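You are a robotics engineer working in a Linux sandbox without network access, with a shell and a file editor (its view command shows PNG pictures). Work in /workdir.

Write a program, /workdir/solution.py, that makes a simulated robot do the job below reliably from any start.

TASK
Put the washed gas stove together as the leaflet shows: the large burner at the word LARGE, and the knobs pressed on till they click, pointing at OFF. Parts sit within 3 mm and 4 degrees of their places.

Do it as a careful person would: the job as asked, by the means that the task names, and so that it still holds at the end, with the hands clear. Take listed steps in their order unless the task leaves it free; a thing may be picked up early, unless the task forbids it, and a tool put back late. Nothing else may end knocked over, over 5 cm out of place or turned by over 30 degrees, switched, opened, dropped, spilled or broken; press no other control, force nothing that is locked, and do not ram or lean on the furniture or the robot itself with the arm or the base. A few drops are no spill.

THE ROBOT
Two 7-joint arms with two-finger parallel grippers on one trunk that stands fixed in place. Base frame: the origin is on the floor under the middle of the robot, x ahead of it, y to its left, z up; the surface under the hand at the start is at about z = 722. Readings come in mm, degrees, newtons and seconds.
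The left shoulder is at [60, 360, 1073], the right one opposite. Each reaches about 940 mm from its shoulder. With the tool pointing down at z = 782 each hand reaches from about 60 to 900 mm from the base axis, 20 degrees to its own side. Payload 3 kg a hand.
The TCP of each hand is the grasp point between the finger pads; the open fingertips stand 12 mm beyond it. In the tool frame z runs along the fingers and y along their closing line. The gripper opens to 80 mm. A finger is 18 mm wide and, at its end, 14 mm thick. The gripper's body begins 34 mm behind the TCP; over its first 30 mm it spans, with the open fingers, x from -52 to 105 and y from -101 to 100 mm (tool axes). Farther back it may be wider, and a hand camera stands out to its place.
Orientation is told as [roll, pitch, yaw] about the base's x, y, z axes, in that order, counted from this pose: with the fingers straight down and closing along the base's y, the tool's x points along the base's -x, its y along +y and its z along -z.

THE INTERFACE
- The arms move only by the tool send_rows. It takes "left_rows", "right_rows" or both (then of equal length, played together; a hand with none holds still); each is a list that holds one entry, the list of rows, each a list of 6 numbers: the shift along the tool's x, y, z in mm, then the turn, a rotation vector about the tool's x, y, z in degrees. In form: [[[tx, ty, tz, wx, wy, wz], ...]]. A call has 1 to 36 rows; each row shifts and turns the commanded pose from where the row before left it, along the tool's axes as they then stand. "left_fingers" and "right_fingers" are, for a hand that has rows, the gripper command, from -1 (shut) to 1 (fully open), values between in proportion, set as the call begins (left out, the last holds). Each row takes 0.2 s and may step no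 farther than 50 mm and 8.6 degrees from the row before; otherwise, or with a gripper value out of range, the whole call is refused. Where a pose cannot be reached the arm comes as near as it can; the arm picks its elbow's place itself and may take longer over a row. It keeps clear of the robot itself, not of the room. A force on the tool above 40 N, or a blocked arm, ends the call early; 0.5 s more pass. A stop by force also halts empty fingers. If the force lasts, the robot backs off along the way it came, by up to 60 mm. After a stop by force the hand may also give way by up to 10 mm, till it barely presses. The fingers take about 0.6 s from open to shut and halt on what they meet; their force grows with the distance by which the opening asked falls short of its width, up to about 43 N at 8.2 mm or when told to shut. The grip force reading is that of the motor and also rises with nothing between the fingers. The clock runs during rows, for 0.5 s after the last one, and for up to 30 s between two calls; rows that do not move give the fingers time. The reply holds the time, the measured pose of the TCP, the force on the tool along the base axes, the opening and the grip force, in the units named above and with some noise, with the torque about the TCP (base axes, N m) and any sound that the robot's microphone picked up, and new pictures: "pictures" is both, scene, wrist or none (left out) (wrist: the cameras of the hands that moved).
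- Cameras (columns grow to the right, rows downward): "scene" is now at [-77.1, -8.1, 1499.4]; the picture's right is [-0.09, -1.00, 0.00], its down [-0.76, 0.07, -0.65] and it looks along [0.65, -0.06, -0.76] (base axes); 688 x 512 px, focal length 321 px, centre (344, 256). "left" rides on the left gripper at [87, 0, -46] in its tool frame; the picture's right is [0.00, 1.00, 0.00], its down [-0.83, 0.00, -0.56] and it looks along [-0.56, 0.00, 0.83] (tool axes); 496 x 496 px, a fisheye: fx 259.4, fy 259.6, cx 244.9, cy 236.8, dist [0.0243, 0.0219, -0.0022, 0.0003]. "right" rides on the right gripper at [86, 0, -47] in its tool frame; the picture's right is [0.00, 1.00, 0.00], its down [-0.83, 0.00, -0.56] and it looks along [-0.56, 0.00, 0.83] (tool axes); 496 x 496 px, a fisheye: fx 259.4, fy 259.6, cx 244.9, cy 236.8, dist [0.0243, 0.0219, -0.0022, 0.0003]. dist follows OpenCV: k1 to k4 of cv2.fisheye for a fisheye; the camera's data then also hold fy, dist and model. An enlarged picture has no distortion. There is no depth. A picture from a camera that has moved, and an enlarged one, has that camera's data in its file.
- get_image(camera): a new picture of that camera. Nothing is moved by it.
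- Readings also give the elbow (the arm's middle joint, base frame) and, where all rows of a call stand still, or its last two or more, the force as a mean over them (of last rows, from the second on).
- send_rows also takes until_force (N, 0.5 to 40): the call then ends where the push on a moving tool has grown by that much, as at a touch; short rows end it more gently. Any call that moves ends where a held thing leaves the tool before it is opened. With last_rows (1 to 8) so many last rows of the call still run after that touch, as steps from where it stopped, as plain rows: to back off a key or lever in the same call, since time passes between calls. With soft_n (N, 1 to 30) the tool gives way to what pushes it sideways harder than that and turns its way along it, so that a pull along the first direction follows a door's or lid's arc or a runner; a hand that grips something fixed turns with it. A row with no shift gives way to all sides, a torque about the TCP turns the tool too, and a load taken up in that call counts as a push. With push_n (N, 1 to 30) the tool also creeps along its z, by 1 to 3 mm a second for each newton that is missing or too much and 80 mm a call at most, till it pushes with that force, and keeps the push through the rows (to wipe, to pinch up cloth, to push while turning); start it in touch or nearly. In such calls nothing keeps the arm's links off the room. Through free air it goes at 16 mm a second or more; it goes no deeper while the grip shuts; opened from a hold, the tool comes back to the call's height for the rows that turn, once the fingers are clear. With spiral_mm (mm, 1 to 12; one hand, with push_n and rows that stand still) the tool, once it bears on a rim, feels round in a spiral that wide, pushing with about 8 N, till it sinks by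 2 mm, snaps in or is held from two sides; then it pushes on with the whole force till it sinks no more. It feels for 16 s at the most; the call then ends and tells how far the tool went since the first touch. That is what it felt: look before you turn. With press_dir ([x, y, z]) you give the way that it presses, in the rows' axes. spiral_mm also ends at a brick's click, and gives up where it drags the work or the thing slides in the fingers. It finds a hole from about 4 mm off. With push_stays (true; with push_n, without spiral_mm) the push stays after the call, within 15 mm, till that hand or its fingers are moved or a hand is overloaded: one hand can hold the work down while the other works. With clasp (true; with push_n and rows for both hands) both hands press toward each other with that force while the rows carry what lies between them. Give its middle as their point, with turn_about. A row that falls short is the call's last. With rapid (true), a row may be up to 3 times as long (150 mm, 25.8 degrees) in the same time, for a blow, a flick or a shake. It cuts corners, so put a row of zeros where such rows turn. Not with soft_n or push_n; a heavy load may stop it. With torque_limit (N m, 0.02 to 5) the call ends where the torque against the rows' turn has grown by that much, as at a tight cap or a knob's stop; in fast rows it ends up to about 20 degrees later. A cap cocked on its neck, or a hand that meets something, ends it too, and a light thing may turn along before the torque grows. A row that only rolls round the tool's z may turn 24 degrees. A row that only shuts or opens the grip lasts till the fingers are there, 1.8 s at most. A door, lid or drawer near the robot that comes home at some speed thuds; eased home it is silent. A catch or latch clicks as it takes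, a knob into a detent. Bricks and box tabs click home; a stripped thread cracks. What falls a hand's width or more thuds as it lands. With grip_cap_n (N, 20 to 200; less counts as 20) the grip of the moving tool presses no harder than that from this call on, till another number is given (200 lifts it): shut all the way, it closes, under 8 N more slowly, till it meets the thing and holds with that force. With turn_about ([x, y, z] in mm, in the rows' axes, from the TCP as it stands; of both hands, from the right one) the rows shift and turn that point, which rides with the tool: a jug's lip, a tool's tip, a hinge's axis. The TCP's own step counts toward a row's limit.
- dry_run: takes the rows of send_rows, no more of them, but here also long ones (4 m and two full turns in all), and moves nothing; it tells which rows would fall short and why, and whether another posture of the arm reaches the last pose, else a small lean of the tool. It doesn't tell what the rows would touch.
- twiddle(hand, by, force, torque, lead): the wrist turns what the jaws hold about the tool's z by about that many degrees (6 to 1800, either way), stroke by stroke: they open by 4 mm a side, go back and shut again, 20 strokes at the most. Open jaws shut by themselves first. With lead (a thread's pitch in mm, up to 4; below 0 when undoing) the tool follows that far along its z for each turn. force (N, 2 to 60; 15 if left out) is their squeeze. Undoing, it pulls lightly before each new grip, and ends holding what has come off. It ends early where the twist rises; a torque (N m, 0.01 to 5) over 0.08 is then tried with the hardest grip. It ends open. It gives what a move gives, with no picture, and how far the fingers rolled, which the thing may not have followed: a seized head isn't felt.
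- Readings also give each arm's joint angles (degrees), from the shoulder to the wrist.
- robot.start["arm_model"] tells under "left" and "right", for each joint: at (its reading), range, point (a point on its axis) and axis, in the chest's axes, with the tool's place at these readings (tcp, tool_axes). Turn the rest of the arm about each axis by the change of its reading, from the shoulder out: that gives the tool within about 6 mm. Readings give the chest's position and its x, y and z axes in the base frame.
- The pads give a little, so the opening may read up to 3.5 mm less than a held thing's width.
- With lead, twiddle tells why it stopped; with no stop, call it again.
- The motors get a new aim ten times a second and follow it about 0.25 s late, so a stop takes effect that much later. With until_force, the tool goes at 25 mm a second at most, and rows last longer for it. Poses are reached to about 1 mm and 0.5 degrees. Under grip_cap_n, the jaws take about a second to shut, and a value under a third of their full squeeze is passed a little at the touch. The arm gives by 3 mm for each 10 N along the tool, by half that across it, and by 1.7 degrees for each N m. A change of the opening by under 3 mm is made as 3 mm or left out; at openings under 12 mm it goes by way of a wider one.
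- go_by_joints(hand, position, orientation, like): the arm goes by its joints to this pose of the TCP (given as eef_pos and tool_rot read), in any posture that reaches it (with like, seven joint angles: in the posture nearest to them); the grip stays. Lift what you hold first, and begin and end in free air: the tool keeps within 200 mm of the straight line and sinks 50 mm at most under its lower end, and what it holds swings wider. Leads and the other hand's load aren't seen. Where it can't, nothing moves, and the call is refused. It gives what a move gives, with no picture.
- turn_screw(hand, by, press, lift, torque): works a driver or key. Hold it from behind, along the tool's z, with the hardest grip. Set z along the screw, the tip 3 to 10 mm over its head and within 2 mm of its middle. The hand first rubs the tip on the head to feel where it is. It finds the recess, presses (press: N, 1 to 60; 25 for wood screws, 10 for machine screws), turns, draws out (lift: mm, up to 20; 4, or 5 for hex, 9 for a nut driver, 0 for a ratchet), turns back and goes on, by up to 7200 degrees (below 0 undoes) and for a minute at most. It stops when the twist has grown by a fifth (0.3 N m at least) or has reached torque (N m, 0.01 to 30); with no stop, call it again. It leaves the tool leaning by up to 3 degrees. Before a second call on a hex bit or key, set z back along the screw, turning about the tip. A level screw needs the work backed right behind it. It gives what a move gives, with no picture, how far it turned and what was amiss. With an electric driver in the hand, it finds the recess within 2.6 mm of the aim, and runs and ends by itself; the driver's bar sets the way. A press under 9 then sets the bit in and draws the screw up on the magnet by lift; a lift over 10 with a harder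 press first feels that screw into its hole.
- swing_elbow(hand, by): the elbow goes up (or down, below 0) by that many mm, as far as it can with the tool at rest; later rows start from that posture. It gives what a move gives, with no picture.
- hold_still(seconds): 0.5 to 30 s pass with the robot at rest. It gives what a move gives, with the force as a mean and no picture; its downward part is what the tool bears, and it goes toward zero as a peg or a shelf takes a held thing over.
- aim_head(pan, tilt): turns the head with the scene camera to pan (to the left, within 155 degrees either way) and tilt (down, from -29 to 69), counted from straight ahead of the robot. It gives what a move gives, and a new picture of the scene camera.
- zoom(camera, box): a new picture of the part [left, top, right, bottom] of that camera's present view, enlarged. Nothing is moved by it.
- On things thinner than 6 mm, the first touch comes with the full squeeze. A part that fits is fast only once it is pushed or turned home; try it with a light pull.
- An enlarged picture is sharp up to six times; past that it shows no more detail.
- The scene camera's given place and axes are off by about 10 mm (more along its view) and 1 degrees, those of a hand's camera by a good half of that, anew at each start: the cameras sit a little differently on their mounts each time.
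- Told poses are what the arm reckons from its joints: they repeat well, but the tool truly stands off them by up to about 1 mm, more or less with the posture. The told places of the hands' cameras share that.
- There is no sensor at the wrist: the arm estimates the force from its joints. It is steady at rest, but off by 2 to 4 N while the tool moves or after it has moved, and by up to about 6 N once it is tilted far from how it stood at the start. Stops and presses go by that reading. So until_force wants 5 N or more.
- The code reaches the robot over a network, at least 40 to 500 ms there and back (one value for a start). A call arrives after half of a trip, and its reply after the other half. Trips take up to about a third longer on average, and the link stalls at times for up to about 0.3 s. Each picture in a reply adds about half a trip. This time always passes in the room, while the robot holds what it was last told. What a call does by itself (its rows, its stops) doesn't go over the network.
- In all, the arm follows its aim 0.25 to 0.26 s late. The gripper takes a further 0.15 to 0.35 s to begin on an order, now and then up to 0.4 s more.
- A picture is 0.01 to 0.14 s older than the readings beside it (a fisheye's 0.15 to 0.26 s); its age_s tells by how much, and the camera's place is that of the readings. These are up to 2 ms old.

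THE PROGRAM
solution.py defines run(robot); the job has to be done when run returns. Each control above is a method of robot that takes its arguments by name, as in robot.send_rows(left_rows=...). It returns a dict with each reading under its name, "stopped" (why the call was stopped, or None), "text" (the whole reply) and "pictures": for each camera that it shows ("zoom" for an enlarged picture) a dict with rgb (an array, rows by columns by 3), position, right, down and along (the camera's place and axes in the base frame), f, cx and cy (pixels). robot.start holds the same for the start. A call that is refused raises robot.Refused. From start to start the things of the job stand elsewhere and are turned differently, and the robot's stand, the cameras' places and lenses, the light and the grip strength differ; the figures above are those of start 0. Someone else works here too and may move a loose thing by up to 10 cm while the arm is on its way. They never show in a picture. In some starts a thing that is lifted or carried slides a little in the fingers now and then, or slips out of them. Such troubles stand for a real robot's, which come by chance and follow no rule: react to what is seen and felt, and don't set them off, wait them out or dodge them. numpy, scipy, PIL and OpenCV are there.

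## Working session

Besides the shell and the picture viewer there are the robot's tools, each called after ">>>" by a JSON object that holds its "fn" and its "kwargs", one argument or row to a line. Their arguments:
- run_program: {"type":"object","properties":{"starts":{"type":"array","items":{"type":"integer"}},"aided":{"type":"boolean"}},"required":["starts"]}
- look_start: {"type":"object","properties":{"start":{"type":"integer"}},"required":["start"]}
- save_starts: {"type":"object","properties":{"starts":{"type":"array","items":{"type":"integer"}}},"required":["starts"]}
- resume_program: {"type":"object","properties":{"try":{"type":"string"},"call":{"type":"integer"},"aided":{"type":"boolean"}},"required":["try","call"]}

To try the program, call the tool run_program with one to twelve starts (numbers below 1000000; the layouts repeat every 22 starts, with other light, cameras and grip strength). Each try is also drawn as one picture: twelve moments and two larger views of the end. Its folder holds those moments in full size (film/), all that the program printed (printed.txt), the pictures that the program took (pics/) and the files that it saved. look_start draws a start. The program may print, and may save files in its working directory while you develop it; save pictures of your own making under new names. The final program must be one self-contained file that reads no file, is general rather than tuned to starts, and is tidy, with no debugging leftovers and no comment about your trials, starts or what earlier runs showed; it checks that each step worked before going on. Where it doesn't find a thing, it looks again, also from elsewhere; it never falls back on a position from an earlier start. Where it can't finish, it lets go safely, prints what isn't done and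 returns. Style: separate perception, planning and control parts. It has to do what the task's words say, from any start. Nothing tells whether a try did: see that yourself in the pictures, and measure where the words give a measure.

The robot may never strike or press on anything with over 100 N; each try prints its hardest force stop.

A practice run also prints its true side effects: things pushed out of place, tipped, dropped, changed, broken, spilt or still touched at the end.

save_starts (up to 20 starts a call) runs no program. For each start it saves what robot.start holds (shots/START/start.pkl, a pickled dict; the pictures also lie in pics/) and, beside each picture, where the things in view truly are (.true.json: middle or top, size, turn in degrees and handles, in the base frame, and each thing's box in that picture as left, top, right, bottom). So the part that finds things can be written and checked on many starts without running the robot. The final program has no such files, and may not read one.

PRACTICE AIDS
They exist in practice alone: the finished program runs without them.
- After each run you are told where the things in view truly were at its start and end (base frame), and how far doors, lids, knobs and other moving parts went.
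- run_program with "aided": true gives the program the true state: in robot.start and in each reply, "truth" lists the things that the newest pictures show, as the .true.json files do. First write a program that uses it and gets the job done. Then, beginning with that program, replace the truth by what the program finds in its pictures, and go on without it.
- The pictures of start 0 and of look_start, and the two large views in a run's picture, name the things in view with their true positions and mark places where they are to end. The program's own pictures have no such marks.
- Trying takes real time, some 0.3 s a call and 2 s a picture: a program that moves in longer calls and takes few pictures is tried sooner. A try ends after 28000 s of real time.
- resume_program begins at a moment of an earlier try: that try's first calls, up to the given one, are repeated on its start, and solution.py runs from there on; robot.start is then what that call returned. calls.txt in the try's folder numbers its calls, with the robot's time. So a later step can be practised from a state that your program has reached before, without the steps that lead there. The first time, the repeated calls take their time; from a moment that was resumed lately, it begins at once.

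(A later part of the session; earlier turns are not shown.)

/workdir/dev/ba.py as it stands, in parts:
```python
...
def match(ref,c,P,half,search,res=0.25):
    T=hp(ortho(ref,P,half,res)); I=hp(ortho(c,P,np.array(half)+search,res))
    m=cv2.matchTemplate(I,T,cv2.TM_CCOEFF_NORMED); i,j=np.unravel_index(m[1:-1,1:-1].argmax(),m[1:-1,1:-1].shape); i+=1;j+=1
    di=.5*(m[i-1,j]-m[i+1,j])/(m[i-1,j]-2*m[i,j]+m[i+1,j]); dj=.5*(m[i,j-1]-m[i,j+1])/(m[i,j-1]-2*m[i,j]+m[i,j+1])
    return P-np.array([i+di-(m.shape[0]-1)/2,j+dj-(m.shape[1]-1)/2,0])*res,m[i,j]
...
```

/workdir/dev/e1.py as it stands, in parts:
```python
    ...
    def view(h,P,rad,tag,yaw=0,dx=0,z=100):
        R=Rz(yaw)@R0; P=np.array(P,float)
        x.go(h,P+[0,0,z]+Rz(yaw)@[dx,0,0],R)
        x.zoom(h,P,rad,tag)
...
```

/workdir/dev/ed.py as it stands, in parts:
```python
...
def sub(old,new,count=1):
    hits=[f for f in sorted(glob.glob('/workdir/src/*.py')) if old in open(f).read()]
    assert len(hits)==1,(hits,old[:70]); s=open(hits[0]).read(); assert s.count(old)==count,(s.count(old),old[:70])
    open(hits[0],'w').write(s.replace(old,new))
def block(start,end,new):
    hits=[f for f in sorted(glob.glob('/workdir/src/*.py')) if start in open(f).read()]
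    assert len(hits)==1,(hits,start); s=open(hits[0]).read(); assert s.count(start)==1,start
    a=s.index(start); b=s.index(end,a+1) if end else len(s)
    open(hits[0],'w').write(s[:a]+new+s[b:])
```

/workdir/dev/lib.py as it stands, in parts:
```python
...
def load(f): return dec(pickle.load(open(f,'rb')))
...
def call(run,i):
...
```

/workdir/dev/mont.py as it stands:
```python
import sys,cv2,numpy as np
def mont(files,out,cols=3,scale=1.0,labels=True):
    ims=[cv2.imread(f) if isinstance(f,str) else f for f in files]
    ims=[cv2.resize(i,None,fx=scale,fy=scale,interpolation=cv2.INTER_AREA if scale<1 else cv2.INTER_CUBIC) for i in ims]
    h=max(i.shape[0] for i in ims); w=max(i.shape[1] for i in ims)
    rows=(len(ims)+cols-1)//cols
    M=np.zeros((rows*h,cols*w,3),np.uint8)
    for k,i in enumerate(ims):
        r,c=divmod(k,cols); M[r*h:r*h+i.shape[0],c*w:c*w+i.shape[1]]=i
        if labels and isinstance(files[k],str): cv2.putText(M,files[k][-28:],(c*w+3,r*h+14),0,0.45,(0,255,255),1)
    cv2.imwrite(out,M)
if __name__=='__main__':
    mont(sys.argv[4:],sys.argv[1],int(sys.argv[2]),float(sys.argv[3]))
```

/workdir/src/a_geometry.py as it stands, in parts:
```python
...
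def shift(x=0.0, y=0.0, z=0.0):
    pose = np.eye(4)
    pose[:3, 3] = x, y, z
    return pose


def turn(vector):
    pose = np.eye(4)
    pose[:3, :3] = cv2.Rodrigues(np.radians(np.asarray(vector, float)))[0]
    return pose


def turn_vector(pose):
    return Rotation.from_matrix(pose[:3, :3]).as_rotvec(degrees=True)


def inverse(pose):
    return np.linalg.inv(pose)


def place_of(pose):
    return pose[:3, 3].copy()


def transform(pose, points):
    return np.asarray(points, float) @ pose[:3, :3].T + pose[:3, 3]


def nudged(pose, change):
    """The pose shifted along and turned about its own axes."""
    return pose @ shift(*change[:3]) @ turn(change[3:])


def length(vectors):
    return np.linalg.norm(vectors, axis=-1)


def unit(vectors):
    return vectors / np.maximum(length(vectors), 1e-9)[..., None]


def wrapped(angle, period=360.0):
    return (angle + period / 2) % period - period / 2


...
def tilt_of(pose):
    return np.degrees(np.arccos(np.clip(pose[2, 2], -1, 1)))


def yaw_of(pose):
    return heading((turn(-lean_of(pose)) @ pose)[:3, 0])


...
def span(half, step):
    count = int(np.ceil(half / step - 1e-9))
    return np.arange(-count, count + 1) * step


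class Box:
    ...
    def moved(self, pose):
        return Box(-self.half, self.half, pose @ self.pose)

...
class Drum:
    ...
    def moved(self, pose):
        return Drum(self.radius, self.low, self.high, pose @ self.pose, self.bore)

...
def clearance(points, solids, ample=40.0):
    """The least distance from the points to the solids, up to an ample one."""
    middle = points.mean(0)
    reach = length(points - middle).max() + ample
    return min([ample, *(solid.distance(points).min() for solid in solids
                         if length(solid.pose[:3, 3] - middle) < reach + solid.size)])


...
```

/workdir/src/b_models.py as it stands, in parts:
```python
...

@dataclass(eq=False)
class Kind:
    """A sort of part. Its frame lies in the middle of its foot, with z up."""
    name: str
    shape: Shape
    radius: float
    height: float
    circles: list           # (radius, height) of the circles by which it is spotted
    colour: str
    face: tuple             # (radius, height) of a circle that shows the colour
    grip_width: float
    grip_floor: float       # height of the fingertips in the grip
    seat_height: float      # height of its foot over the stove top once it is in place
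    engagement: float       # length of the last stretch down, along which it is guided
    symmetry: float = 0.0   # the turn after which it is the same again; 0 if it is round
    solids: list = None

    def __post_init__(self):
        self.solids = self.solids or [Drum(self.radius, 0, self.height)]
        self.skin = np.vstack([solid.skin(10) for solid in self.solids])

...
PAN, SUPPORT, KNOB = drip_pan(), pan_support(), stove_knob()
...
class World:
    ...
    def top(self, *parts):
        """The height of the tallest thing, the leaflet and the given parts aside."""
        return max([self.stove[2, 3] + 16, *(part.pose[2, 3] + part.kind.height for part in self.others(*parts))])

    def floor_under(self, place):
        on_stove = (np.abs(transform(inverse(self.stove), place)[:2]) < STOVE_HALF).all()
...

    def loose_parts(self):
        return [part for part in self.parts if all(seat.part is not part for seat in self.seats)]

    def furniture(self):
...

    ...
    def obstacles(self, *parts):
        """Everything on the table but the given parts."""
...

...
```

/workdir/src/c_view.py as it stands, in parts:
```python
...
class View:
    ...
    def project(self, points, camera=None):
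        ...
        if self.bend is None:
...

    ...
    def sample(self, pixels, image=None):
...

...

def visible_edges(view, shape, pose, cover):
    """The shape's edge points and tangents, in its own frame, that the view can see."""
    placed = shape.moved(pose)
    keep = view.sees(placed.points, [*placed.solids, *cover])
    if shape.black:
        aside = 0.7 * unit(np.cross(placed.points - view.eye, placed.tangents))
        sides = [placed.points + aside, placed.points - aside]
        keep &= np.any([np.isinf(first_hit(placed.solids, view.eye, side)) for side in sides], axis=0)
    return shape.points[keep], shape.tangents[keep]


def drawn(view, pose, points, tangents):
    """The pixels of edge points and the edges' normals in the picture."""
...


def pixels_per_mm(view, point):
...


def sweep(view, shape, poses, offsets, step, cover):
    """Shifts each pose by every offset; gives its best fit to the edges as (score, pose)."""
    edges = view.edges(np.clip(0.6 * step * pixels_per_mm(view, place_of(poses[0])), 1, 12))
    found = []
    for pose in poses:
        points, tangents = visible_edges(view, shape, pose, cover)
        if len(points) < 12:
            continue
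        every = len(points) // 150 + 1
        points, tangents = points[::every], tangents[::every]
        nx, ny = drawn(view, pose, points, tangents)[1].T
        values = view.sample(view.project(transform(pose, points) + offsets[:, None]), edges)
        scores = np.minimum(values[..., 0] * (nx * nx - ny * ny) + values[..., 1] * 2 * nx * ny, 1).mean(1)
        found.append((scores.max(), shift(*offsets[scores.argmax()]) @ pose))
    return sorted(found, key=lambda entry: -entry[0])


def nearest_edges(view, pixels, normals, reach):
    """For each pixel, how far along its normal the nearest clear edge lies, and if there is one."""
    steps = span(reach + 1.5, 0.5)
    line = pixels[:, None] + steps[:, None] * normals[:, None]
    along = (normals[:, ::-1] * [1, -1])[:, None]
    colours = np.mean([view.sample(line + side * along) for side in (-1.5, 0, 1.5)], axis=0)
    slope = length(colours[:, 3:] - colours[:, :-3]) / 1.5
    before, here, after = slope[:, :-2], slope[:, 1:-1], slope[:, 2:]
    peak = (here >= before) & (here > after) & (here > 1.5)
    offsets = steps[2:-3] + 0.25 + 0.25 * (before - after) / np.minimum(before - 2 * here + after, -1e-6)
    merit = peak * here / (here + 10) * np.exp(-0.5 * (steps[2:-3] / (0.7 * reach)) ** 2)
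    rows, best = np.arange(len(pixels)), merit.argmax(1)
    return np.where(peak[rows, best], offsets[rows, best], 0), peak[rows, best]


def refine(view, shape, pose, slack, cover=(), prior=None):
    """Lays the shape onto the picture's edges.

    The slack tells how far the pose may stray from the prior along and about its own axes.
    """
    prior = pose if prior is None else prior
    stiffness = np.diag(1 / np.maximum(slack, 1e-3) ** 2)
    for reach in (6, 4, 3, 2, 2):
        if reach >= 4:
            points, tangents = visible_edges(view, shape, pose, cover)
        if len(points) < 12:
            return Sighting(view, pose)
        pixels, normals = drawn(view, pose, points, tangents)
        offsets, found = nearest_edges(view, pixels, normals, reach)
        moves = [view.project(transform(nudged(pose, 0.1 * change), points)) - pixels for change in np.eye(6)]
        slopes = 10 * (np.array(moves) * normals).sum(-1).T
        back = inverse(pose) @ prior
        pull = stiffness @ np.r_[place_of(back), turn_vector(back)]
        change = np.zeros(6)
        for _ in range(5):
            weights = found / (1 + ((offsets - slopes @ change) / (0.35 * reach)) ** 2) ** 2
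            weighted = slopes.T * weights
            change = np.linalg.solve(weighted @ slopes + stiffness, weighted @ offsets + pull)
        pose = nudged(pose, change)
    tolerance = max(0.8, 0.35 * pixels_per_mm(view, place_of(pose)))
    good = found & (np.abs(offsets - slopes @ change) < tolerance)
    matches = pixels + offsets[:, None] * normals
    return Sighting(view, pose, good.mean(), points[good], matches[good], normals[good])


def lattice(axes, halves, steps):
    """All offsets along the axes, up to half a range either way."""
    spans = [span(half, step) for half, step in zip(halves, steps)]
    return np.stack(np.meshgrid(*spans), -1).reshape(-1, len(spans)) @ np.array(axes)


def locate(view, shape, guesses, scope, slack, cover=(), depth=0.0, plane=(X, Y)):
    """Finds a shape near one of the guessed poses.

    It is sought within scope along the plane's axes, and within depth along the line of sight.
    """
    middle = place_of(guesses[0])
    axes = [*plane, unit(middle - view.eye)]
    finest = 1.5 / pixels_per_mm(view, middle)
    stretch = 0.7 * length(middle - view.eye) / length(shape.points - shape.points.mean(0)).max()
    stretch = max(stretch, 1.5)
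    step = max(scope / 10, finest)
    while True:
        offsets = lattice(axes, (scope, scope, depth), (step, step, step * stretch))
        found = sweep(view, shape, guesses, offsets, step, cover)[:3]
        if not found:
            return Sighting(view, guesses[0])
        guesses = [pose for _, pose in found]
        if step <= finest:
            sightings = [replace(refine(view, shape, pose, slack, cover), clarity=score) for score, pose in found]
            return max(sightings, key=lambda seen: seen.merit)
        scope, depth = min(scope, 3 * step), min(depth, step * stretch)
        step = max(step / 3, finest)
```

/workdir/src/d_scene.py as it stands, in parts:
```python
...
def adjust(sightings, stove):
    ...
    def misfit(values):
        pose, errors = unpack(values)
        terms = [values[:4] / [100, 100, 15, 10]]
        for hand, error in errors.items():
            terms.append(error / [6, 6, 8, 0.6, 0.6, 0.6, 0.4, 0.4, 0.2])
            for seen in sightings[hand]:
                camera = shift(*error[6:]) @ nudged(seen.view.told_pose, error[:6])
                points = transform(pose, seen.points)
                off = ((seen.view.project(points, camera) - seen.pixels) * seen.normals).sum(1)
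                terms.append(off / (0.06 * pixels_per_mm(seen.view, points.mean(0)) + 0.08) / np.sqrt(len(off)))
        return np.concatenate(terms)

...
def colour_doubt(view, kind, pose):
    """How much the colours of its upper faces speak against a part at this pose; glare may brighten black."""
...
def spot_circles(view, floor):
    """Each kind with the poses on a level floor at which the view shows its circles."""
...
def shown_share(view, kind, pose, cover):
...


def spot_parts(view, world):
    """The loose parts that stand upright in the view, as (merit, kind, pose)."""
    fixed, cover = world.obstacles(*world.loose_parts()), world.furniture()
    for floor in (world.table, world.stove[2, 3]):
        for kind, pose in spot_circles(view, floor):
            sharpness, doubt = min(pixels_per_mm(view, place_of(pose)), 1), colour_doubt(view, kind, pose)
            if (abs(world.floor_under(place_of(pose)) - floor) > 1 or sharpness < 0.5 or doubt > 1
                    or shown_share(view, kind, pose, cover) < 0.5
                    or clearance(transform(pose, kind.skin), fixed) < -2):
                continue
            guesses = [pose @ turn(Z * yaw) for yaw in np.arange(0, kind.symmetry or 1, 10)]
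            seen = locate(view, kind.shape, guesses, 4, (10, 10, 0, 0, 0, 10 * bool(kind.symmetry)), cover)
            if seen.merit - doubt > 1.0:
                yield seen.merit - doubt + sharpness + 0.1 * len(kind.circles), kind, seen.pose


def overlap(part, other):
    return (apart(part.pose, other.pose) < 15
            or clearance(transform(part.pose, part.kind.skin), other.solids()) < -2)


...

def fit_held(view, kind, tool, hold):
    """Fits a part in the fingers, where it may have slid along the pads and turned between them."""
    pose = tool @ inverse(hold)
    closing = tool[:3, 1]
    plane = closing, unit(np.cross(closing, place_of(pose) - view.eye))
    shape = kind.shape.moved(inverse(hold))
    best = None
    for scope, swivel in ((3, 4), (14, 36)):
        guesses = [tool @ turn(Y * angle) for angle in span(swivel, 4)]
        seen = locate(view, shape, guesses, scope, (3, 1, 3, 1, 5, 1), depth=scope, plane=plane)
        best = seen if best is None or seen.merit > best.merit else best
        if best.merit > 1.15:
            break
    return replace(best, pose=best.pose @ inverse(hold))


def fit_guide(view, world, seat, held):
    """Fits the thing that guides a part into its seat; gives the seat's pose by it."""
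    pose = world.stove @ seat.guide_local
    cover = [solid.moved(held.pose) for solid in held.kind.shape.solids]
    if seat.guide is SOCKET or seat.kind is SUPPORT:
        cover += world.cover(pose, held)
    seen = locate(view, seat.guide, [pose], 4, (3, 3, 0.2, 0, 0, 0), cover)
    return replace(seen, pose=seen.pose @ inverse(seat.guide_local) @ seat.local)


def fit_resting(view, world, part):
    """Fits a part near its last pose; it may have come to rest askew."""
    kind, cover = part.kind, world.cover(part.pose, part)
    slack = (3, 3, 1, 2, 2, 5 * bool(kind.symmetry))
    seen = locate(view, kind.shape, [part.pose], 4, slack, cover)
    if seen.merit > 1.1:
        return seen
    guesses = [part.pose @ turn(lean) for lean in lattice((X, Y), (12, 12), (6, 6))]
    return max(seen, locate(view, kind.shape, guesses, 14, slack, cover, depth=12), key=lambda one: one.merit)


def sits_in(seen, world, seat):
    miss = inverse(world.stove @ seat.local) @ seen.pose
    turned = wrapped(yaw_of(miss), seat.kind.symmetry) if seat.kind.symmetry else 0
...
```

```bash
cd /workdir && cat dev/ed.py dev/lib.py dev/an.py dev/plansim.py; ls runs; ls runs/016_start10; cat runs/016_start13/trace.txt | tail -40
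```

```text
import glob
def sub(old,new,count=1):
    hits=[f for f in sorted(glob.glob('/workdir/src/*.py')) if old in open(f).read()]
    assert len(hits)==1,(hits,old[:70]); s=open(hits[0]).read(); assert s.count(old)==count,(s.count(old),old[:70])
    open(hits[0],'w').write(s.replace(old,new))
def block(start,end,new):
    hits=[f for f in sorted(glob.glob('/workdir/src/*.py')) if start in open(f).read()]
    assert len(hits)==1,(hits,start); s=open(hits[0]).read(); assert s.count(start)==1,start
    a=s.index(start); b=s.index(end,a+1) if end else len(s)
    open(hits[0],'w').write(s[:a]+new+s[b:])
import glob,pickle,sys,time
exec(''.join(open(f).read() for f in sorted(glob.glob('/workdir/src/*.py'))))
from mont import mont
np.set_printoptions(suppress=True,precision=2,linewidth=170,legacy='1.25')
def dec(o):
    if isinstance(o,dict):
        if '__c' in o:
            x=object.__new__(globals()[o['__c']]); x.__dict__.update({k:(v.astype(np.float32) if k=='image' else dec(v)) for k,v in o.items() if k!='__c'})
            if o['__c']=='View': x.light=np.percentile(x.image[::4,::4],75); x.edge_fields={}
            return x
        return {k:dec(v) for k,v in o.items()}
    if isinstance(o,list): return [dec(v) for v in o]
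    return o
def load(f): return dec(pickle.load(open(f,'rb')))
def bgr(v): return (255*(np.clip(v.image[...,::-1],0,255)/255.)**.75).astype(np.uint8).copy()
def overlay(v,shape,pose,cover=(),im=None,col=(0,255,0)):
    im=bgr(v) if im is None else im
    p,t=visible_edges(v,shape,pose,cover)
    for u in v.project(transform(pose,p)): cv2.circle(im,(int(round(u[0]*16)),int(round(u[1]*16))),8,col,-1,cv2.LINE_AA,4)
    return im
KN={k.name:k for k in KINDS}
def mkworld(o):
    W=World(o['stove'],dec(o['leaflet']),[Part(KN[n],p,l) for n,p,l in o['parts']],extent=o['extent']); W.steps=leaflet_steps(0); W.seats=sum(W.steps,[])
    for s,i in zip(W.seats,o['seats']): s.part=None if i is None else W.parts[i]
    return W
_cache={}
def call(run,i):
    if run not in _cache: _cache.clear(); _cache[run]=pickle.load(open(glob.glob(f'/workdir/runs/{run}/calls.pkl')[0],'rb'))
    name,t,a,truth=_cache[run][i]; W=next((mkworld(x) for x in a if isinstance(x,dict) and '__w' in x),None)
    def d(x):
        if isinstance(x,list): return [d(y) for y in x]
        if not isinstance(x,dict): return x
        if '__w' in x: return W
        if '__k' in x: return KN[x['__k']]
        if '__p' in x: return W.parts[x['__p']]
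        if '__s' in x: return W.seats[x['__s']]
        x=dict(x); x['image']=cv2.GaussianBlur(cv2.imdecode(x['png'],1).astype(np.float32),(0,0),0.8); return dec(x)
    return d(a)
import sys,glob,re
for f in sorted(glob.glob(f'/workdir/runs/{sys.argv[1]}*/trace.txt')):
    L=open(f).read().split('\n'); print('==',f.split('/')[3],L[-2][:7]); plan=None; n=0; last=''; lostp='[]'
    for l in L:
        nums=[float(x) for x in re.findall(r'-?\d+\.\d*',l[7:])]; show=False
        if 'PLAN' in l: plan=l; continue
        if 'SETBACK' in l or ('>>' in l and 'snap' not in l and not ('knob' in (plan or '') and 'as much' in l)): show=True
        if 'take_stock' in l:
            lost=re.search(r'lost (\[.*?\])',l)[1]; show=lost!=lostp or 'moved []' not in l; lostp=lost
        if 'fit_' in l and (nums[0]+nums[1]<1.1 or max(map(abs,nums[2:]))>1.8): show=True
        if show and l[7:]!=last and n<int((sys.argv+[40])[2]):
            if plan and plan[0]!='.': print(re.sub(r'\s+',' ',plan)[:110]); plan='.'+plan
            print('  ',re.sub(r'\s+',' ',l).replace('the force on the tool changed by as much as was asked; the commanded pose now lies on the row\'s line, as far along as the tool got','force').replace('; the commanded pose is now the measured one','').replace('burner ','').replace('flame ','')[:190]); n+=1; last=l[7:]
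from lib import *
import json
def outline(W):
    pts=np.vstack([transform(p.pose,p.kind.skin) for p in W.others()]+[transform(W.stove,STOVE_CORNERS)])
    return cv2.convexHull(pts[:,:2].astype(np.float32))
def sim(W,steps,tag):
    out=[]; t=time.time(); W.extent=outline(W)
    for step in steps:
        for it in range(9):
            seats=[s for s in step if s.part is None]
            if not seats: break
            plan=next(next_moves(W,seats),None)
            if plan is None: out.append('FAIL'); break
            out.append(f"{plan.hand[0].upper()}{tilt_of(plan.hold@TOOL_DOWN):.0f}"+(plan.seat.name[0] if plan.seat else f'{plan.manner}{apart(plan.goal,plan.part.pose):.0f}')+(f'({plan.cost:.0f})' if plan.cost>90 else ''))
            plan.part.pose=plan.goal
            if plan.seat: plan.seat.part=plan.part
        out.append('|')
    print(tag,' '.join(out),f'{time.time()-t:.0f}s',flush=True)
if __name__=='__main__':
  for f in sorted(glob.glob('/workdir/runs/01[23]*/survey.pkl')):
    d=load(f); W=World(d['stove']); W.leaflet=find_leaflet([d['views'][0],d['views'][3]],d['stove'])
    steps=leaflet_steps(0); W.seats=sum(steps,[]); W.parts=[Part(s.kind) for s in W.seats]; take_stock(d['views'],W)
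    sim(W,steps,f[18:26])
002_start1
004_start0
008_start0
009_start0
010_start0
011_start0
012_start0
012_start13
013_start1
013_start13
013_start14
013_start15
013_start2
013_start8
014_start0
014_start8
015_start0
016_start10
016_start11
016_start13
016_start18
016_start20
016_start8
calls.pkl
calls.txt
film
film.png
pics
printed.txt
solution.py
trace.txt
 854.7    >> left hand would fall short: row 1 (row 1: joint 1 at its end (1 is at the shoulder); short by 84.0 mm and 0.0 degrees; another posture of the arm reaches the last pose)
 854.7    >> left hand would fall short: row 1 (row 1: joint 1 at its end (1 is at the shoulder); short by 83.0 mm and 2.0 degrees; another posture of the arm reaches the last pose)
 854.7    >> left hand would fall short: row 1, 2 (row 1: joint 1 at its end (1 is at the shoulder); short by 76.0 mm and 3.0 degrees; another posture of the arm reaches the last pose)
 854.7 SETBACK the left arm can't reach a place to look from
 858.6 #93 take_stock 0 seen; lost ['knob', 'knob'] moved []
 863.9    >> left hand would fall short: row 1 (row 1: joint 1 at its end (1 is at the shoulder); short by 84.0 mm and 0.0 degrees; another posture of the arm reaches the last pose)
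 863.9    >> left hand would fall short: row 1 (row 1: joint 1 at its end (1 is at the shoulder); short by 83.0 mm and 2.0 degrees; another posture of the arm reaches the last pose)
 863.9    >> left hand would fall short: row 1, 2 (row 1: joint 1 at its end (1 is at the shoulder); short by 76.0 mm and 3.0 degrees; another posture of the arm reaches the last pose)
 863.9 SETBACK the left arm can't reach a place to look from
 867.7 #94 take_stock 0 seen; lost ['knob', 'knob'] moved []
 872.9    >> left hand would fall short: row 1 (row 1: joint 1 at its end (1 is at the shoulder); short by 86.0 mm and 0.0 degrees; another posture of the arm reaches the last pose)
 872.9    >> left hand would fall short: row 1 (row 1: joint 1 at its end (1 is at the shoulder); short by 85.0 mm and 2.0 degrees; another posture of the arm reaches the last pose)
 872.9    >> left hand would fall short: row 1, 2 (row 1: joint 1 at its end (1 is at the shoulder); short by 78.0 mm and 3.0 degrees; another posture of the arm reaches the last pose)
 872.9 SETBACK the left arm can't reach a place to look from
 876.7 #95 take_stock 0 seen; lost ['knob', 'knob'] moved []
 882.1    >> left hand would fall short: row 1 (row 1: joint 1 at its end (1 is at the shoulder); short by 84.0 mm and 0.0 degrees; another posture of the arm reaches the last pose)
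 882.1    >> left hand would fall short: row 1 (row 1: joint 1 at its end (1 is at the shoulder); short by 83.0 mm and 2.0 degrees; another posture of the arm reaches the last pose)
 882.1    >> left hand would fall short: row 1, 2 (row 1: joint 1 at its end (1 is at the shoulder); short by 76.0 mm and 3.0 degrees; another posture of the arm reaches the last pose)
 882.1 SETBACK the left arm can't reach a place to look from
 885.9 #96 take_stock 0 seen; lost ['knob', 'knob'] moved []
 891.0    >> left hand would fall short: row 1 (row 1: joint 1 at its end (1 is at the shoulder); short by 83.0 mm and 0.0 degrees; another posture of the arm reaches the last pose)
 891.0    >> left hand would fall short: row 1 (row 1: joint 1 at its end (1 is at the shoulder); short by 83.0 mm and 2.0 degrees; another posture of the arm reaches the last pose)
 891.0    >> left hand would fall short: row 1, 2 (row 1: joint 1 at its end (1 is at the shoulder); short by 75.0 mm and 3.0 degrees; another posture of the arm reaches the last pose)
 891.0 SETBACK the left arm can't reach a place to look from
 894.7 #97 take_stock 0 seen; lost ['knob', 'knob'] moved []
 899.9    >> left hand would fall short: row 1 (row 1: joint 1 at its end (1 is at the shoulder); short by 83.0 mm and 0.0 degrees; another posture of the arm reaches the last pose)
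 899.9    >> left hand would fall short: row 1 (row 1: joint 1 at its end (1 is at the shoulder); short by 83.0 mm and 2.0 degrees; another posture of the arm reaches the last pose)
 899.9    >> left hand would fall short: row 1, 2 (row 1: joint 1 at its end (1 is at the shoulder); short by 75.0 mm and 3.0 degrees; another posture of the arm reaches the last pose)
 899.9 SETBACK the left arm can't reach a place to look from
 903.7 #98 take_stock 0 seen; lost ['knob', 'knob'] moved []
 908.7    >> left hand would fall short: row 1 (row 1: joint 1 at its end (1 is at the shoulder); short by 84.0 mm and 0.0 degrees; another posture of the arm reaches the last pose)
 908.7    >> left hand would fall short: row 1 (row 1: joint 1 at its end (1 is at the shoulder); short by 83.0 mm and 2.0 degrees; another posture of the arm reaches the last pose)
 908.7    >> left hand would fall short: row 1, 2 (row 1: joint 1 at its end (1 is at the shoulder); short by 75.0 mm and 3.0 degrees; another posture of the arm reaches the last pose)
 908.7 SETBACK the left arm can't reach a place to look from
 912.5 #99 take_stock 0 seen; lost ['knob', 'knob'] moved []
 917.5    >> left hand would fall short: row 1 (row 1: joint 1 at its end (1 is at the shoulder); short by 84.0 mm and 0.0 degrees; another posture of the arm reaches the last pose)
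 917.5    >> left hand would fall short: row 1 (row 1: joint 1 at its end (1 is at the shoulder); short by 83.0 mm and 2.0 degrees; another posture of the arm reaches the last pose)
 917.5    >> left hand would fall short: row 1, 2 (row 1: joint 1 at its end (1 is at the shoulder); short by 75.0 mm and 3.0 degrees; another posture of the arm reaches the last pose)
 917.5 SETBACK the left arm can't reach a place to look from
 921.3 stove [478.1 351.1 784.6] -0.09
```

View /workdir/start0/pics/000_scene.png

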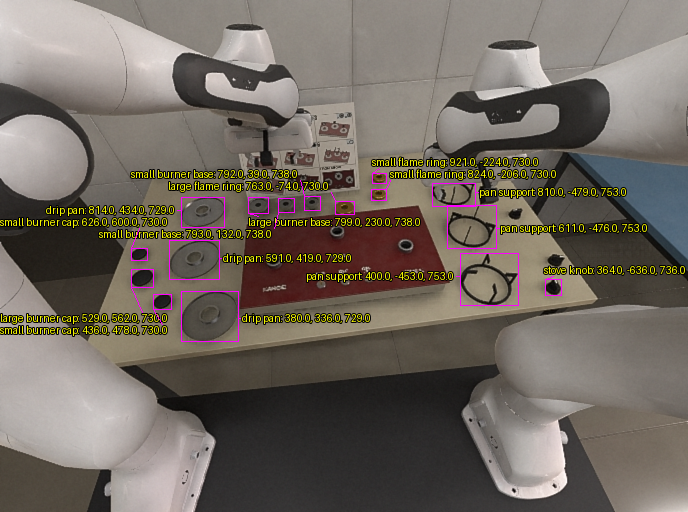

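View /workdir/runs/016_start13/film.png

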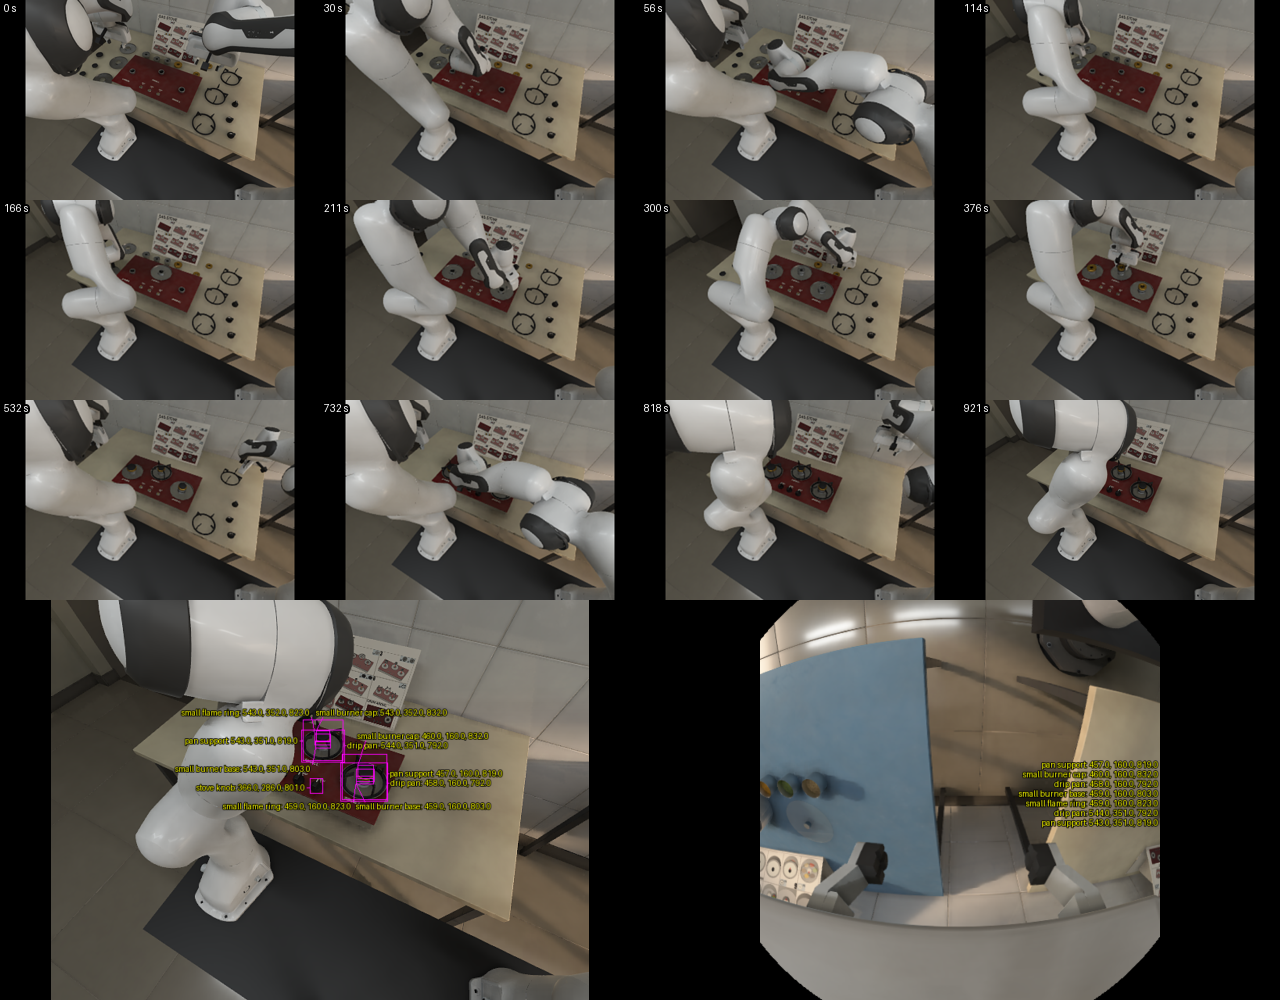

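```bash
cd /workdir && grep -n "PLAN\|joint 1" runs/016_start13/trace.txt | cut -c1-130 | head -40; head -5 runs/016_start13/calls.txt | cut -c1-400; python3 -c "
import pickle
d=pickle.load(open('shots/0/start.pkl','rb'))
print(d.keys()); print(d['arm_model'])"; cat dev/reach.py | head -60
```

```text
3: 107.1 PLAN left drip pan [551.1 755.4 712.6] pitch 0 cost 11 middle burner
8: 132.6 PLAN left drip pan [334.  743.9 712.6] pitch 0 cost 13 left burner
14: 149.9 PLAN left drip pan [424.2 740.9 712.6] pitch 0 cost 14 left burner
19: 177.7 PLAN left drip pan [745.1 792.  712.6] pitch 10 cost 52 right burner
24: 209.5 PLAN left large burner base [722.1 584.8 712.6] pitch 0 cost 8 left burner
29: 238.8 PLAN left small burner base [711.2 476.5 712.6] pitch 0 cost 9 right burner
34: 268.5 PLAN left small burner base [729.8 387.1 712.6] pitch 0 cost 9 middle burner
39: 292.9 PLAN left small flame ring [703.8 127.5 712.6] pitch 0 cost 18 right burner
44: 319.8 PLAN left large flame ring [743.5 295.9 712.6] pitch 0 cost 30 left burner
49: 348.9 PLAN left small flame ring [841.4  65.  712.6] pitch 24 cost 88 middle burner
54: 380.8 PLAN left small burner cap [315.8 928.2 712.6] pitch 0 cost 11 middle burner
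59: 408.7 PLAN left small burner cap [430.1 904.3 712.6] pitch 0 cost 14 right burner
64: 436.3 PLAN left large burner cap [556.9 963.9 712.6] pitch 0 cost 24 left burner
69: 464.3 PLAN left pan support [571.7 -53.4 712.6] pitch 0 cost 0 middle burner
74: 494.6 PLAN right pan support [ 790.4 -116.2  712.6] pitch 0 cost 3 right burner
77: 508.2 PLAN right pan support [ 788.3 -115.4  712.6] pitch 0 cost 3 right burner
80: 523.9 PLAN right pan support [ 788.3 -115.4  712.6] pitch 0 cost 3 right burner
85: 558.2 PLAN left pan support [332.9 -44.2 712.6] pitch 0 cost 8 left burner
90: 585.5 PLAN left knob [ 562.  -190.9  712.6] pitch 0 cost 19 left spindle
98: 621.1 PLAN right knob [ 430.6 -178.6  712.6] pitch 0 cost 20 right spindle
109: 690.5 PLAN right knob [ 334.1 -206.1  712.6] pitch 0 cost 21 middle spindle
133: 837.0    >> left hand would fall short: row 1 (row 1: joint 1 at its end (1 is at the shoulder); short by 82.0 mm and 0.0 deg
134: 837.0    >> left hand would fall short: row 1 (row 1: joint 1 at its end (1 is at the shoulder); short by 81.0 mm and 2.0 deg
135: 837.0    >> left hand would fall short: row 1, 2 (row 1: joint 1 at its end (1 is at the shoulder); short by 73.0 mm and 3.0 
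138: 845.8    >> left hand would fall short: row 1 (row 1: joint 1 at its end (1 is at the shoulder); short by 84.0 mm and 0.0 deg
139: 845.8    >> left hand would fall short: row 1 (row 1: joint 1 at its end (1 is at the shoulder); short by 83.0 mm and 2.0 deg
140: 845.8    >> left hand would fall short: row 1, 2 (row 1: joint 1 at its end (1 is at the shoulder); short by 76.0 mm and 3.0 
143: 854.7    >> left hand would fall short: row 1 (row 1: joint 1 at its end (1 is at the shoulder); short by 84.0 mm and 0.0 deg
144: 854.7    >> left hand would fall short: row 1 (row 1: joint 1 at its end (1 is at the shoulder); short by 83.0 mm and 2.0 deg
145: 854.7    >> left hand would fall short: row 1, 2 (row 1: joint 1 at its end (1 is at the shoulder); short by 76.0 mm and 3.0 
148: 863.9    >> left hand would fall short: row 1 (row 1: joint 1 at its end (1 is at the shoulder); short by 84.0 mm and 0.0 deg
149: 863.9    >> left hand would fall short: row 1 (row 1: joint 1 at its end (1 is at the shoulder); short by 83.0 mm and 2.0 deg
150: 863.9    >> left hand would fall short: row 1, 2 (row 1: joint 1 at its end (1 is at the shoulder); short by 76.0 mm and 3.0 
153: 872.9    >> left hand would fall short: row 1 (row 1: joint 1 at its end (1 is at the shoulder); short by 86.0 mm and 0.0 deg
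154: 872.9    >> left hand would fall short: row 1 (row 1: joint 1 at its end (1 is at the shoulder); short by 85.0 mm and 2.0 deg
155: 872.9    >> left hand would fall short: row 1, 2 (row 1: joint 1 at its end (1 is at the shoulder); short by 78.0 mm and 3.0 
158: 882.1    >> left hand would fall short: row 1 (row 1: joint 1 at its end (1 is at the shoulder); short by 84.0 mm and 0.0 deg
159: 882.1    >> left hand would fall short: row 1 (row 1: joint 1 at its end (1 is at the shoulder); short by 83.0 mm and 2.0 deg
160: 882.1    >> left hand would fall short: row 1, 2 (row 1: joint 1 at its end (1 is at the shoulder); short by 76.0 mm and 3.0 
163: 891.0    >> left hand would fall short: row 1 (row 1: joint 1 at its end (1 is at the shoulder); short by 83.0 mm and 0.0 deg
1 1.9 s send_rows
2 6.7 s send_rows
3 7.8 s aim_head
4 8.0 s dry_run
5 10.8 s send_rows
dict_keys(['stopped', 'text', 't', 'left_eef_pos', 'left_tool_rot', 'left_wrist_force', 'left_wrist_torque', 'left_opening', 'left_gripper_force', 'left_joint angles', 'left_elbow', 'right_eef_pos', 'right_tool_rot', 'right_wrist_force', 'right_wrist_torque', 'right_opening', 'right_gripper_force', 'right_joint angles', 'right_elbow', 'chest position', 'chest axes', 'head pan, tilt', 'pictures', 'arm_model'])
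{'left': {'at': [19.27, 12.68, 5.27, 106.21, -1.33, 61.17, 25.08], 'range': [[-164.0, 164.0], [-99.0, 99.0], [-164.0, 164.0], [6.0, 174.0], [-164.0, 164.0], [-33.0, 179.0], [-209.0, 119.0]], 'point': [[60.0, 360.0, 0.0], [60.0, 360.0, 0.0], [125.5, 337.1, 308.3], [198.6, 303.5, 290.3], [540.2, 146.0, 177.3], [540.2, 146.0, 177.3], [620.0, 108.7, 70.3]], 'axis': [[0.0, 0.0, -1.0], [0.3301, 0.944, 0.0], [-0.2072, 0.0725, -0.9756], [0.4132, 0.9104, -0.0201], [-0.7936, 0.3709, 0.4823], [0.4235, 0.9059, 0.0002], [0.0, -0.0002, 1.0]], 'slides': [False, False, False, False, False, False, False], 'tcp': [620.0, 108.7, -29.7], 'tool_axes': [[-1.0, -0.0005, 0.0], [-0.0005, 1.0, 0.0002], [0.0, 0.0002, -1.0]]}, 'right': {'at': [2.61, -28.65, 4.69, 150.35, 2.64, 58.24, 5.35], 'range': [[-164.0, 164.0], [-99.0, 99.0], [-164.0, 164.0], [6.0, 174.0], [-164.0, 164.0], [-33.0, 179.0], [-209.0, 119.0]], 'point': [[60.0, -360.0, 0.0], [60.0, -360.0, 0.0], [-91.3, -366.9, 277.3], [-19.6, -356.9, 316.7], [348.4, -318.7, 184.7], [348.4, -318.7, 184.7], [436.0, -310.5, 77.7]], 'axis': [[0.0, 0.0, 1.0], [-0.0455, 0.999, 0.0], [-0.4789, -0.0218, 0.8776], [-0.117, 0.9924, -0.0392], [0.8466, 0.079, -0.5264], [-0.093, 0.9957, 0.0], [0.0, -0.0001, -1.0]], 'slides': [False, False, False, False, False, False, False], 'tcp': [436.0, -310.5, -22.3], 'tool_axes': [[-1.0, 0.0003, 0.0], [0.0003, 1.0, -0.0001], [0.0, -0.0001, -1.0]]}}
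import json,pickle,numpy as np,os
for s in sorted(map(int,os.listdir('shots')),key=lambda s:(s%22,s)):
    th={}
    for c in ['scene','left','right']:
        d=json.load(open(f'shots/{s}/pics/000_{c}.true.json'))
        for t in d['things']: th[(t['name'],tuple(t['centre']))]=t
    out=[]
    for t in th.values():
        c=np.array(t['centre'])
        if t['name']=='large burner cap': ref=c
        rl=np.hypot(c[0]-60,c[1]-360); rr=np.hypot(c[0]-60,c[1]+360)
        if min(rl,rr)>830: out.append((min(rl,rr),f"{t['name'].replace('burner ','').replace('flame ','').replace('small ','s').replace('large ','L').replace('pan support','sup').replace('drip ','')}{min(rl,rr):.0f}"))
    print(s%22,s,ref.astype(int),' '.join(o[1] for o in sorted(out,reverse=True)))
```

```bash
cd /workdir && cat runs/016_*/trace.txt | grep -E "PLAN|fit_held" | awk '/PLAN/{k=$4" "$5" "$6} /fit_held/{print k, $0}' | sed -E 's/\[[ 0-9.-]+ *$//; s/ +/ /g' | python3 -c "
import sys,re,collections,numpy as np
np.set_printoptions(suppress=True,precision=2,linewidth=170)
D=collections.defaultdict(list)
for l in sys.stdin:
    k=re.match(r'[a-z ]+',l)[0].strip(); v=[float(x) for x in re.findall(r'-?\d+\.\d*',l.split('fit_held')[1])]; D[k].append(v)
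for k,v in D.items():
    v=np.array(v); print(k,len(v),v.mean(0),v.std(0)[2:]); 
    for r in v:
        if np.abs(r[2:]).max()>2: print('     ',r)
"; python3 dev/reach.py | awk '{$3="";$4="";$5="";print}' | awk '!s[$1]++' | cut -c1-100; grep -A8 "PLAN.*knob" runs/016_start10/trace.txt | cut -c1-170 | head -30
```

```text
drip pan 19 [ 0.88  0.64 -0.06 -0.09 -0.17 -0.11 -0.06  0.  ] [0.64 0.48 0.68 0.26 0.21 0.03]
small burner base 13 [ 0.88  0.63 -0.17 -0.02  0.05 -0.04 -0.08  0.  ] [0.68 0.33 0.89 0.24 0.27 0.  ]
      [ 0.87  0.57  0.1   0.4   2.5  -0.1  -0.2  -0.  ]
large burner base 6 [ 0.88  0.64 -0.32 -0.07 -0.27 -0.23 -0.17 -0.02] [0.35 0.38 0.57 0.22 0.16 0.04]
large flame ring 6 [ 0.87  0.62 -0.05 -0.27 -0.1  -0.03  0.22  0.  ] [0.43 0.32 0.41 0.19 0.16 0.  ]
small flame ring 12 [ 0.91  0.62 -0.23 -0.31 -0.62 -0.06  0.26 -0.01] [0.68 0.36 0.67 0.2  0.26 0.03]
      [ 0.95  0.6  -2.1   0.   -0.4   0.1   0.    0.  ]
large burner cap 6 [ 0.89  0.59 -0.62 -0.03 -0.25 -0.03 -0.25 -0.02] [0.39 0.39 0.59 0.15 0.29 0.04]
small burner cap 10 [ 0.82  0.55 -0.55 -0.1   0.07 -0.01 -0.39  0.  ] [0.41 0.39 0.51 0.27 0.32 0.  ]
pan support 8 [ 0.88  0.64  0.26 -0.34 -0.31 -0.12 -0.25  0.05] [0.45 0.27 0.6  0.08 0.24 0.24]
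knob 23 [ 0.96  0.71  0.49 -0.13 -0.61  0.   -0.38  0.07] [0.93 0.23 0.9  0.25 0.55 0.15]
      [ 0.91  0.67  2.4  -0.2  -2.2  -0.2  -0.9  -0.3 ]
      [ 0.91  0.69  2.2   0.   -2.5  -0.4  -1.1   0.  ]
0 0    sring872
1 1    sup922 sring864 Lring842
2 2    sring873 sup830
3 3    pan845
4 4    pan878 sbase843
5 5    sup846
6 6    pan870
7 7    sup874 pan845
8 8   
9 9    sup858 sring832
10 10   
11 11   
12 12    sring864
13 13    sring835
14 14    pan916 sbase903 sbase892 Lbase870
15 15    sbase957 pan922 sbase887 Lring839
16 16    sup855
17 17    sup892
18 18   
19 19    pan843
20 20    sup845
21 21    sup875
```

```bash
cd /workdir && git init -q 2>/dev/null; cp -r src dev/src_016 && cd dev && cat > p1.py <<'EOF'
from ed import *
# ---- multi-view fitting
block('@dataclass\nclass Sighting:','def visible_edges','''@dataclass
class Sighting:
    """A shape laid over pictures, with the edges that were found for it."""
    pose: np.ndarray
    agreement: float = 0.0      # the share of the shape's edge points that met an edge
    points: np.ndarray = None
    pixels: np.ndarray = None
    normals: np.ndarray = None
    clarity: float = 0.0        # how strong the pictures' edges are along the shape's

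    @property
    def merit(self):
        return self.agreement + self.clarity


def best_of(sightings):
    return max(sightings, key=lambda seen: seen.merit)


''')
block('def sweep(','def nearest_edges','''def edge_scores(view, shape, pose, offsets, step, cover):
    """How well the shape runs along the view's edges when it is shifted by each offset."""
    points, tangents = visible_edges(view, shape, pose, cover)
    if len(points) < 12:
        return np.zeros(len(offsets))
    every = len(points) // 150 + 1
    points, tangents = points[::every], tangents[::every]
    nx, ny = drawn(view, pose, points, tangents)[1].T
    edges = view.edges(np.clip(0.6 * step * pixels_per_mm(view, place_of(pose)), 1, 12))
    values = view.sample(view.project(transform(pose, points) + offsets[:, None]), edges)
    return np.minimum(values[..., 0] * (nx * nx - ny * ny) + values[..., 1] * 2 * nx * ny, 1).mean(1)


def sweep(views, shape, poses, offsets, step, cover):
    """Shifts each pose by the offset that suits it best; gives (score, pose), the best first."""
    found = []
    for pose in poses:
        scores = np.mean([edge_scores(view, shape, pose, offsets, step, cover) for view in views], axis=0)
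        found.append((scores.max(), shift(*offsets[scores.argmax()]) @ pose))
    return sorted(found, key=lambda entry: -entry[0])


''')
block('def refine(','def lattice','''def match_edges(view, pose, points, tangents, reach):
    """For each edge point, the picture's nearest edge and how a change of the pose moves the point toward it."""
    pixels, normals = drawn(view, pose, points, tangents)
    offsets, found = nearest_edges(view, pixels, normals, reach)
    moves = [view.project(transform(nudged(pose, 0.1 * change), points)) - pixels for change in np.eye(6)]
    slopes = 10 * (np.array(moves) * normals).sum(-1).T
    return points, pixels + offsets[:, None] * normals, normals, offsets, found, slopes


def refine(views, shape, pose, slack, cover=()):
    """Lays the shape onto the pictures' edges.

    The slack tells how far the pose may stray along and about its own axes.
    """
    prior, stiffness = pose, np.diag(1 / np.maximum(slack, 1e-3) ** 2)
    for reach in (6, 4, 3, 2, 2):
        if reach >= 4:
            edges = [visible_edges(view, shape, pose, cover) for view in views]
        matches = [match_edges(view, pose, *edge, reach) for view, edge in zip(views, edges) if len(edge[0]) >= 12]
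        if not matches:
            return Sighting(pose)
        points, pixels, normals, offsets, found, slopes = map(np.concatenate, zip(*matches))
        back = inverse(pose) @ prior
        pull = stiffness @ np.r_[place_of(back), turn_vector(back)]
        change = np.zeros(6)
        for _ in range(5):
            weights = found / (1 + ((offsets - slopes @ change) / (0.35 * reach)) ** 2) ** 2
            weighted = slopes.T * weights
            change = np.linalg.solve(weighted @ slopes + stiffness, weighted @ offsets + pull)
        pose = nudged(pose, change)
    tolerance = max(0.8, 0.35 * pixels_per_mm(views[0], place_of(pose)))
    good = found & (np.abs(offsets - slopes @ change) < tolerance)
    return Sighting(pose, good.mean(), points[good], pixels[good], normals[good])


''')
block('def locate(',None,'''def locate(views, shape, guesses, scope, slack, cover=(), depth=0.0, plane=(X, Y)):
    """Finds a shape near one of the guessed poses.

    It is sought within scope along the plane's axes, and within depth along the first view's line of sight.
    """
    middle, eye = place_of(guesses[0]), views[0].eye
    axes = [*plane, unit(middle - eye)]
    finest = 1.5 / pixels_per_mm(views[0], middle)
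    stretch = 0.7 * length(middle - eye) / length(shape.points - shape.points.mean(0)).max()
    stretch = max(stretch, 1.5) if len(views) == 1 else 1.5
    step = max(scope / 10, finest)
    while True:
        offsets = lattice(axes, (scope, scope, depth), (step, step, step * stretch))
        found = sweep(views, shape, guesses, offsets, step, cover)[:3]
        guesses = [pose for _, pose in found]
        if step <= finest:
            return best_of(replace(refine(views, shape, pose, slack, cover), clarity=score) for score, pose in found)
        scope, depth = min(scope, 3 * step), min(depth, step * stretch)
        step = max(step / 3, finest)


''')
sub('''            for seen in sightings[hand]:
                camera = shift(*error[6:]) @ nudged(seen.view.told_pose, error[:6])
                points = transform(pose, seen.points)
                off = ((seen.view.project(points, camera) - seen.pixels) * seen.normals).sum(1)
                terms.append(off / (0.06 * pixels_per_mm(seen.view, points.mean(0)) + 0.08) / np.sqrt(len(off)))''',
'''            for view, seen in sightings[hand].items():
                camera = shift(*error[6:]) @ nudged(view.told_pose, error[:6])
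                points = transform(pose, seen.points)
                off = ((view.project(points, camera) - seen.pixels) * seen.normals).sum(1)
                terms.append(off / (0.06 * pixels_per_mm(view, points.mean(0)) + 0.08) / np.sqrt(len(off)))''')
block('def spot_parts(','def overlap','''def fit_upright(view, kind, pose, cover, scope):
    """Fits a part that stands level near the pose."""
    guesses = [pose @ turn(Z * yaw) for yaw in np.arange(0, kind.symmetry or 1, 10)]
    return locate([view], kind.shape, guesses, scope, (10, 10, 0, 0, 0, 10 * bool(kind.symmetry)), cover)


def spot_parts(view, world):
    """The loose parts that stand upright in the view, as (merit, kind, pose)."""
    fixed, cover = world.obstacles(*world.loose_parts()), world.furniture()
    known = [(part.kind, part.pose) for part in world.loose_parts() if not part.lost and not world.askew(part)]
    circles = [*spot_circles(view, world.table), *spot_circles(view, world.stove[2, 3])]
    for kind, pose in known + circles:
        sharpness = min(pixels_per_mm(view, place_of(pose)), 1)
        if (abs(world.floor_under(place_of(pose)) - pose[2, 3]) > 1 or sharpness < 0.5
                or kind is not SUPPORT and colour_doubt(view, kind, pose) > 1
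                or shown_share(view, kind, pose, cover) < 0.5
                or clearance(transform(pose, kind.skin), fixed) < -2):
            continue
        seen = fit_upright(view, kind, pose, cover, max(4, kind.radius / 5))
        merit = seen.merit - colour_doubt(view, kind, seen.pose)
        if merit > 1.0:
            yield merit + sharpness + 0.1 * len(kind.circles), kind, seen.pose


''')
block('def fit_held(','def fit_guide','''def fit_held(view, kind, tool, hold):
    """Fits a part in the fingers, where it may have slid along the pads and turned between them."""
    closing = tool[:3, 1]
    plane = closing, unit(np.cross(closing, place_of(tool @ inverse(hold)) - view.eye))
    shape = kind.shape.moved(inverse(hold))
    best = Sighting(tool)
    for scope, swivel in ((3, 4), (14, 36)):
        if best.merit < 1.15:
            guesses = [tool @ turn(Y * angle) for angle in span(swivel, 4)]
            best = best_of([best, locate([view], shape, guesses, scope, (3, 1, 3, 1, 5, 1), (), scope, plane)])
    # A picture tells distance poorly, so a part that hasn't visibly slid is taken to be as deep as it was gripped.
    firm = refine([view], shape, tool, (1, 1, 0, 0.1, 0.1, 1))
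    if firm.agreement > best.agreement - 0.1 and abs((inverse(tool) @ firm.pose)[0, 3]) < 1:
        best.pose = firm.pose
    return replace(best, pose=best.pose @ inverse(hold))


''')
sub('seen = locate(view, seat.guide,','seen = locate([view], seat.guide,')
block('def fit_resting(',None,'''def fit_resting(view, world, part):
    """Fits a part near its last pose."""
    slack = (3, 3, 1, 2, 2, 5 * bool(part.kind.symmetry))
    return locate([view], part.kind.shape, [part.pose], 4, slack, world.cover(part.pose, part))


def sits_in(pose, world, seat):
    miss = inverse(world.stove @ seat.local) @ pose
    turned = wrapped(yaw_of(miss), seat.kind.symmetry) if seat.kind.symmetry else 0
    return length(miss[:2, 3]) < 3 and abs(miss[2, 3]) < 2.8 and tilt_of(miss) < 3 and abs(turned) < 3


''')
sub('''    def loose_parts(self):''','''    def askew(self, part):
        """Whether the part rests in any other way than upright on the table or on the stove's top."""
        return tilt_of(part.pose) > 2.5 or abs(part.pose[2, 3] - self.floor_under(place_of(part.pose))) > 2.5

    def loose_parts(self):''')
EOF
python3 p1.py && cat > t1.py <<'EOF'
from lib import *
import collections
for run in sorted(glob.glob('/workdir/runs/016_*')):
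    run=run.split('/')[-1]; C=pickle.load(open(f'/workdir/runs/{run}/calls.pkl','rb'))
    for i,c in enumerate(C):
        if c[0]=='fit_resting':
            v,W,p=call(run,i); s=fit_resting(v,W,p); d=inverse(p.pose)@s.pose
            if s.merit<1.15 or np.abs(place_of(d)).max()>1.8 or tilt_of(d)>1.8: print(run,i,p.kind.name,round(s.agreement,2),round(s.clarity,2),place_of(d),turn_vector(d))
EOF
time python3 t1.py
```

```text
016_start10 45 large burner cap 0.58 0.5 [-0.59 -0.22 -0.03] [-0.37 -0.26  0.  ]
016_start8 48 large burner cap 0.79 0.75 [-1.46 -1.62  0.58] [ 1.96 -1.51  0.  ]
real	0m6.677s
user	0m6.199s
sys	0m0.488s
```

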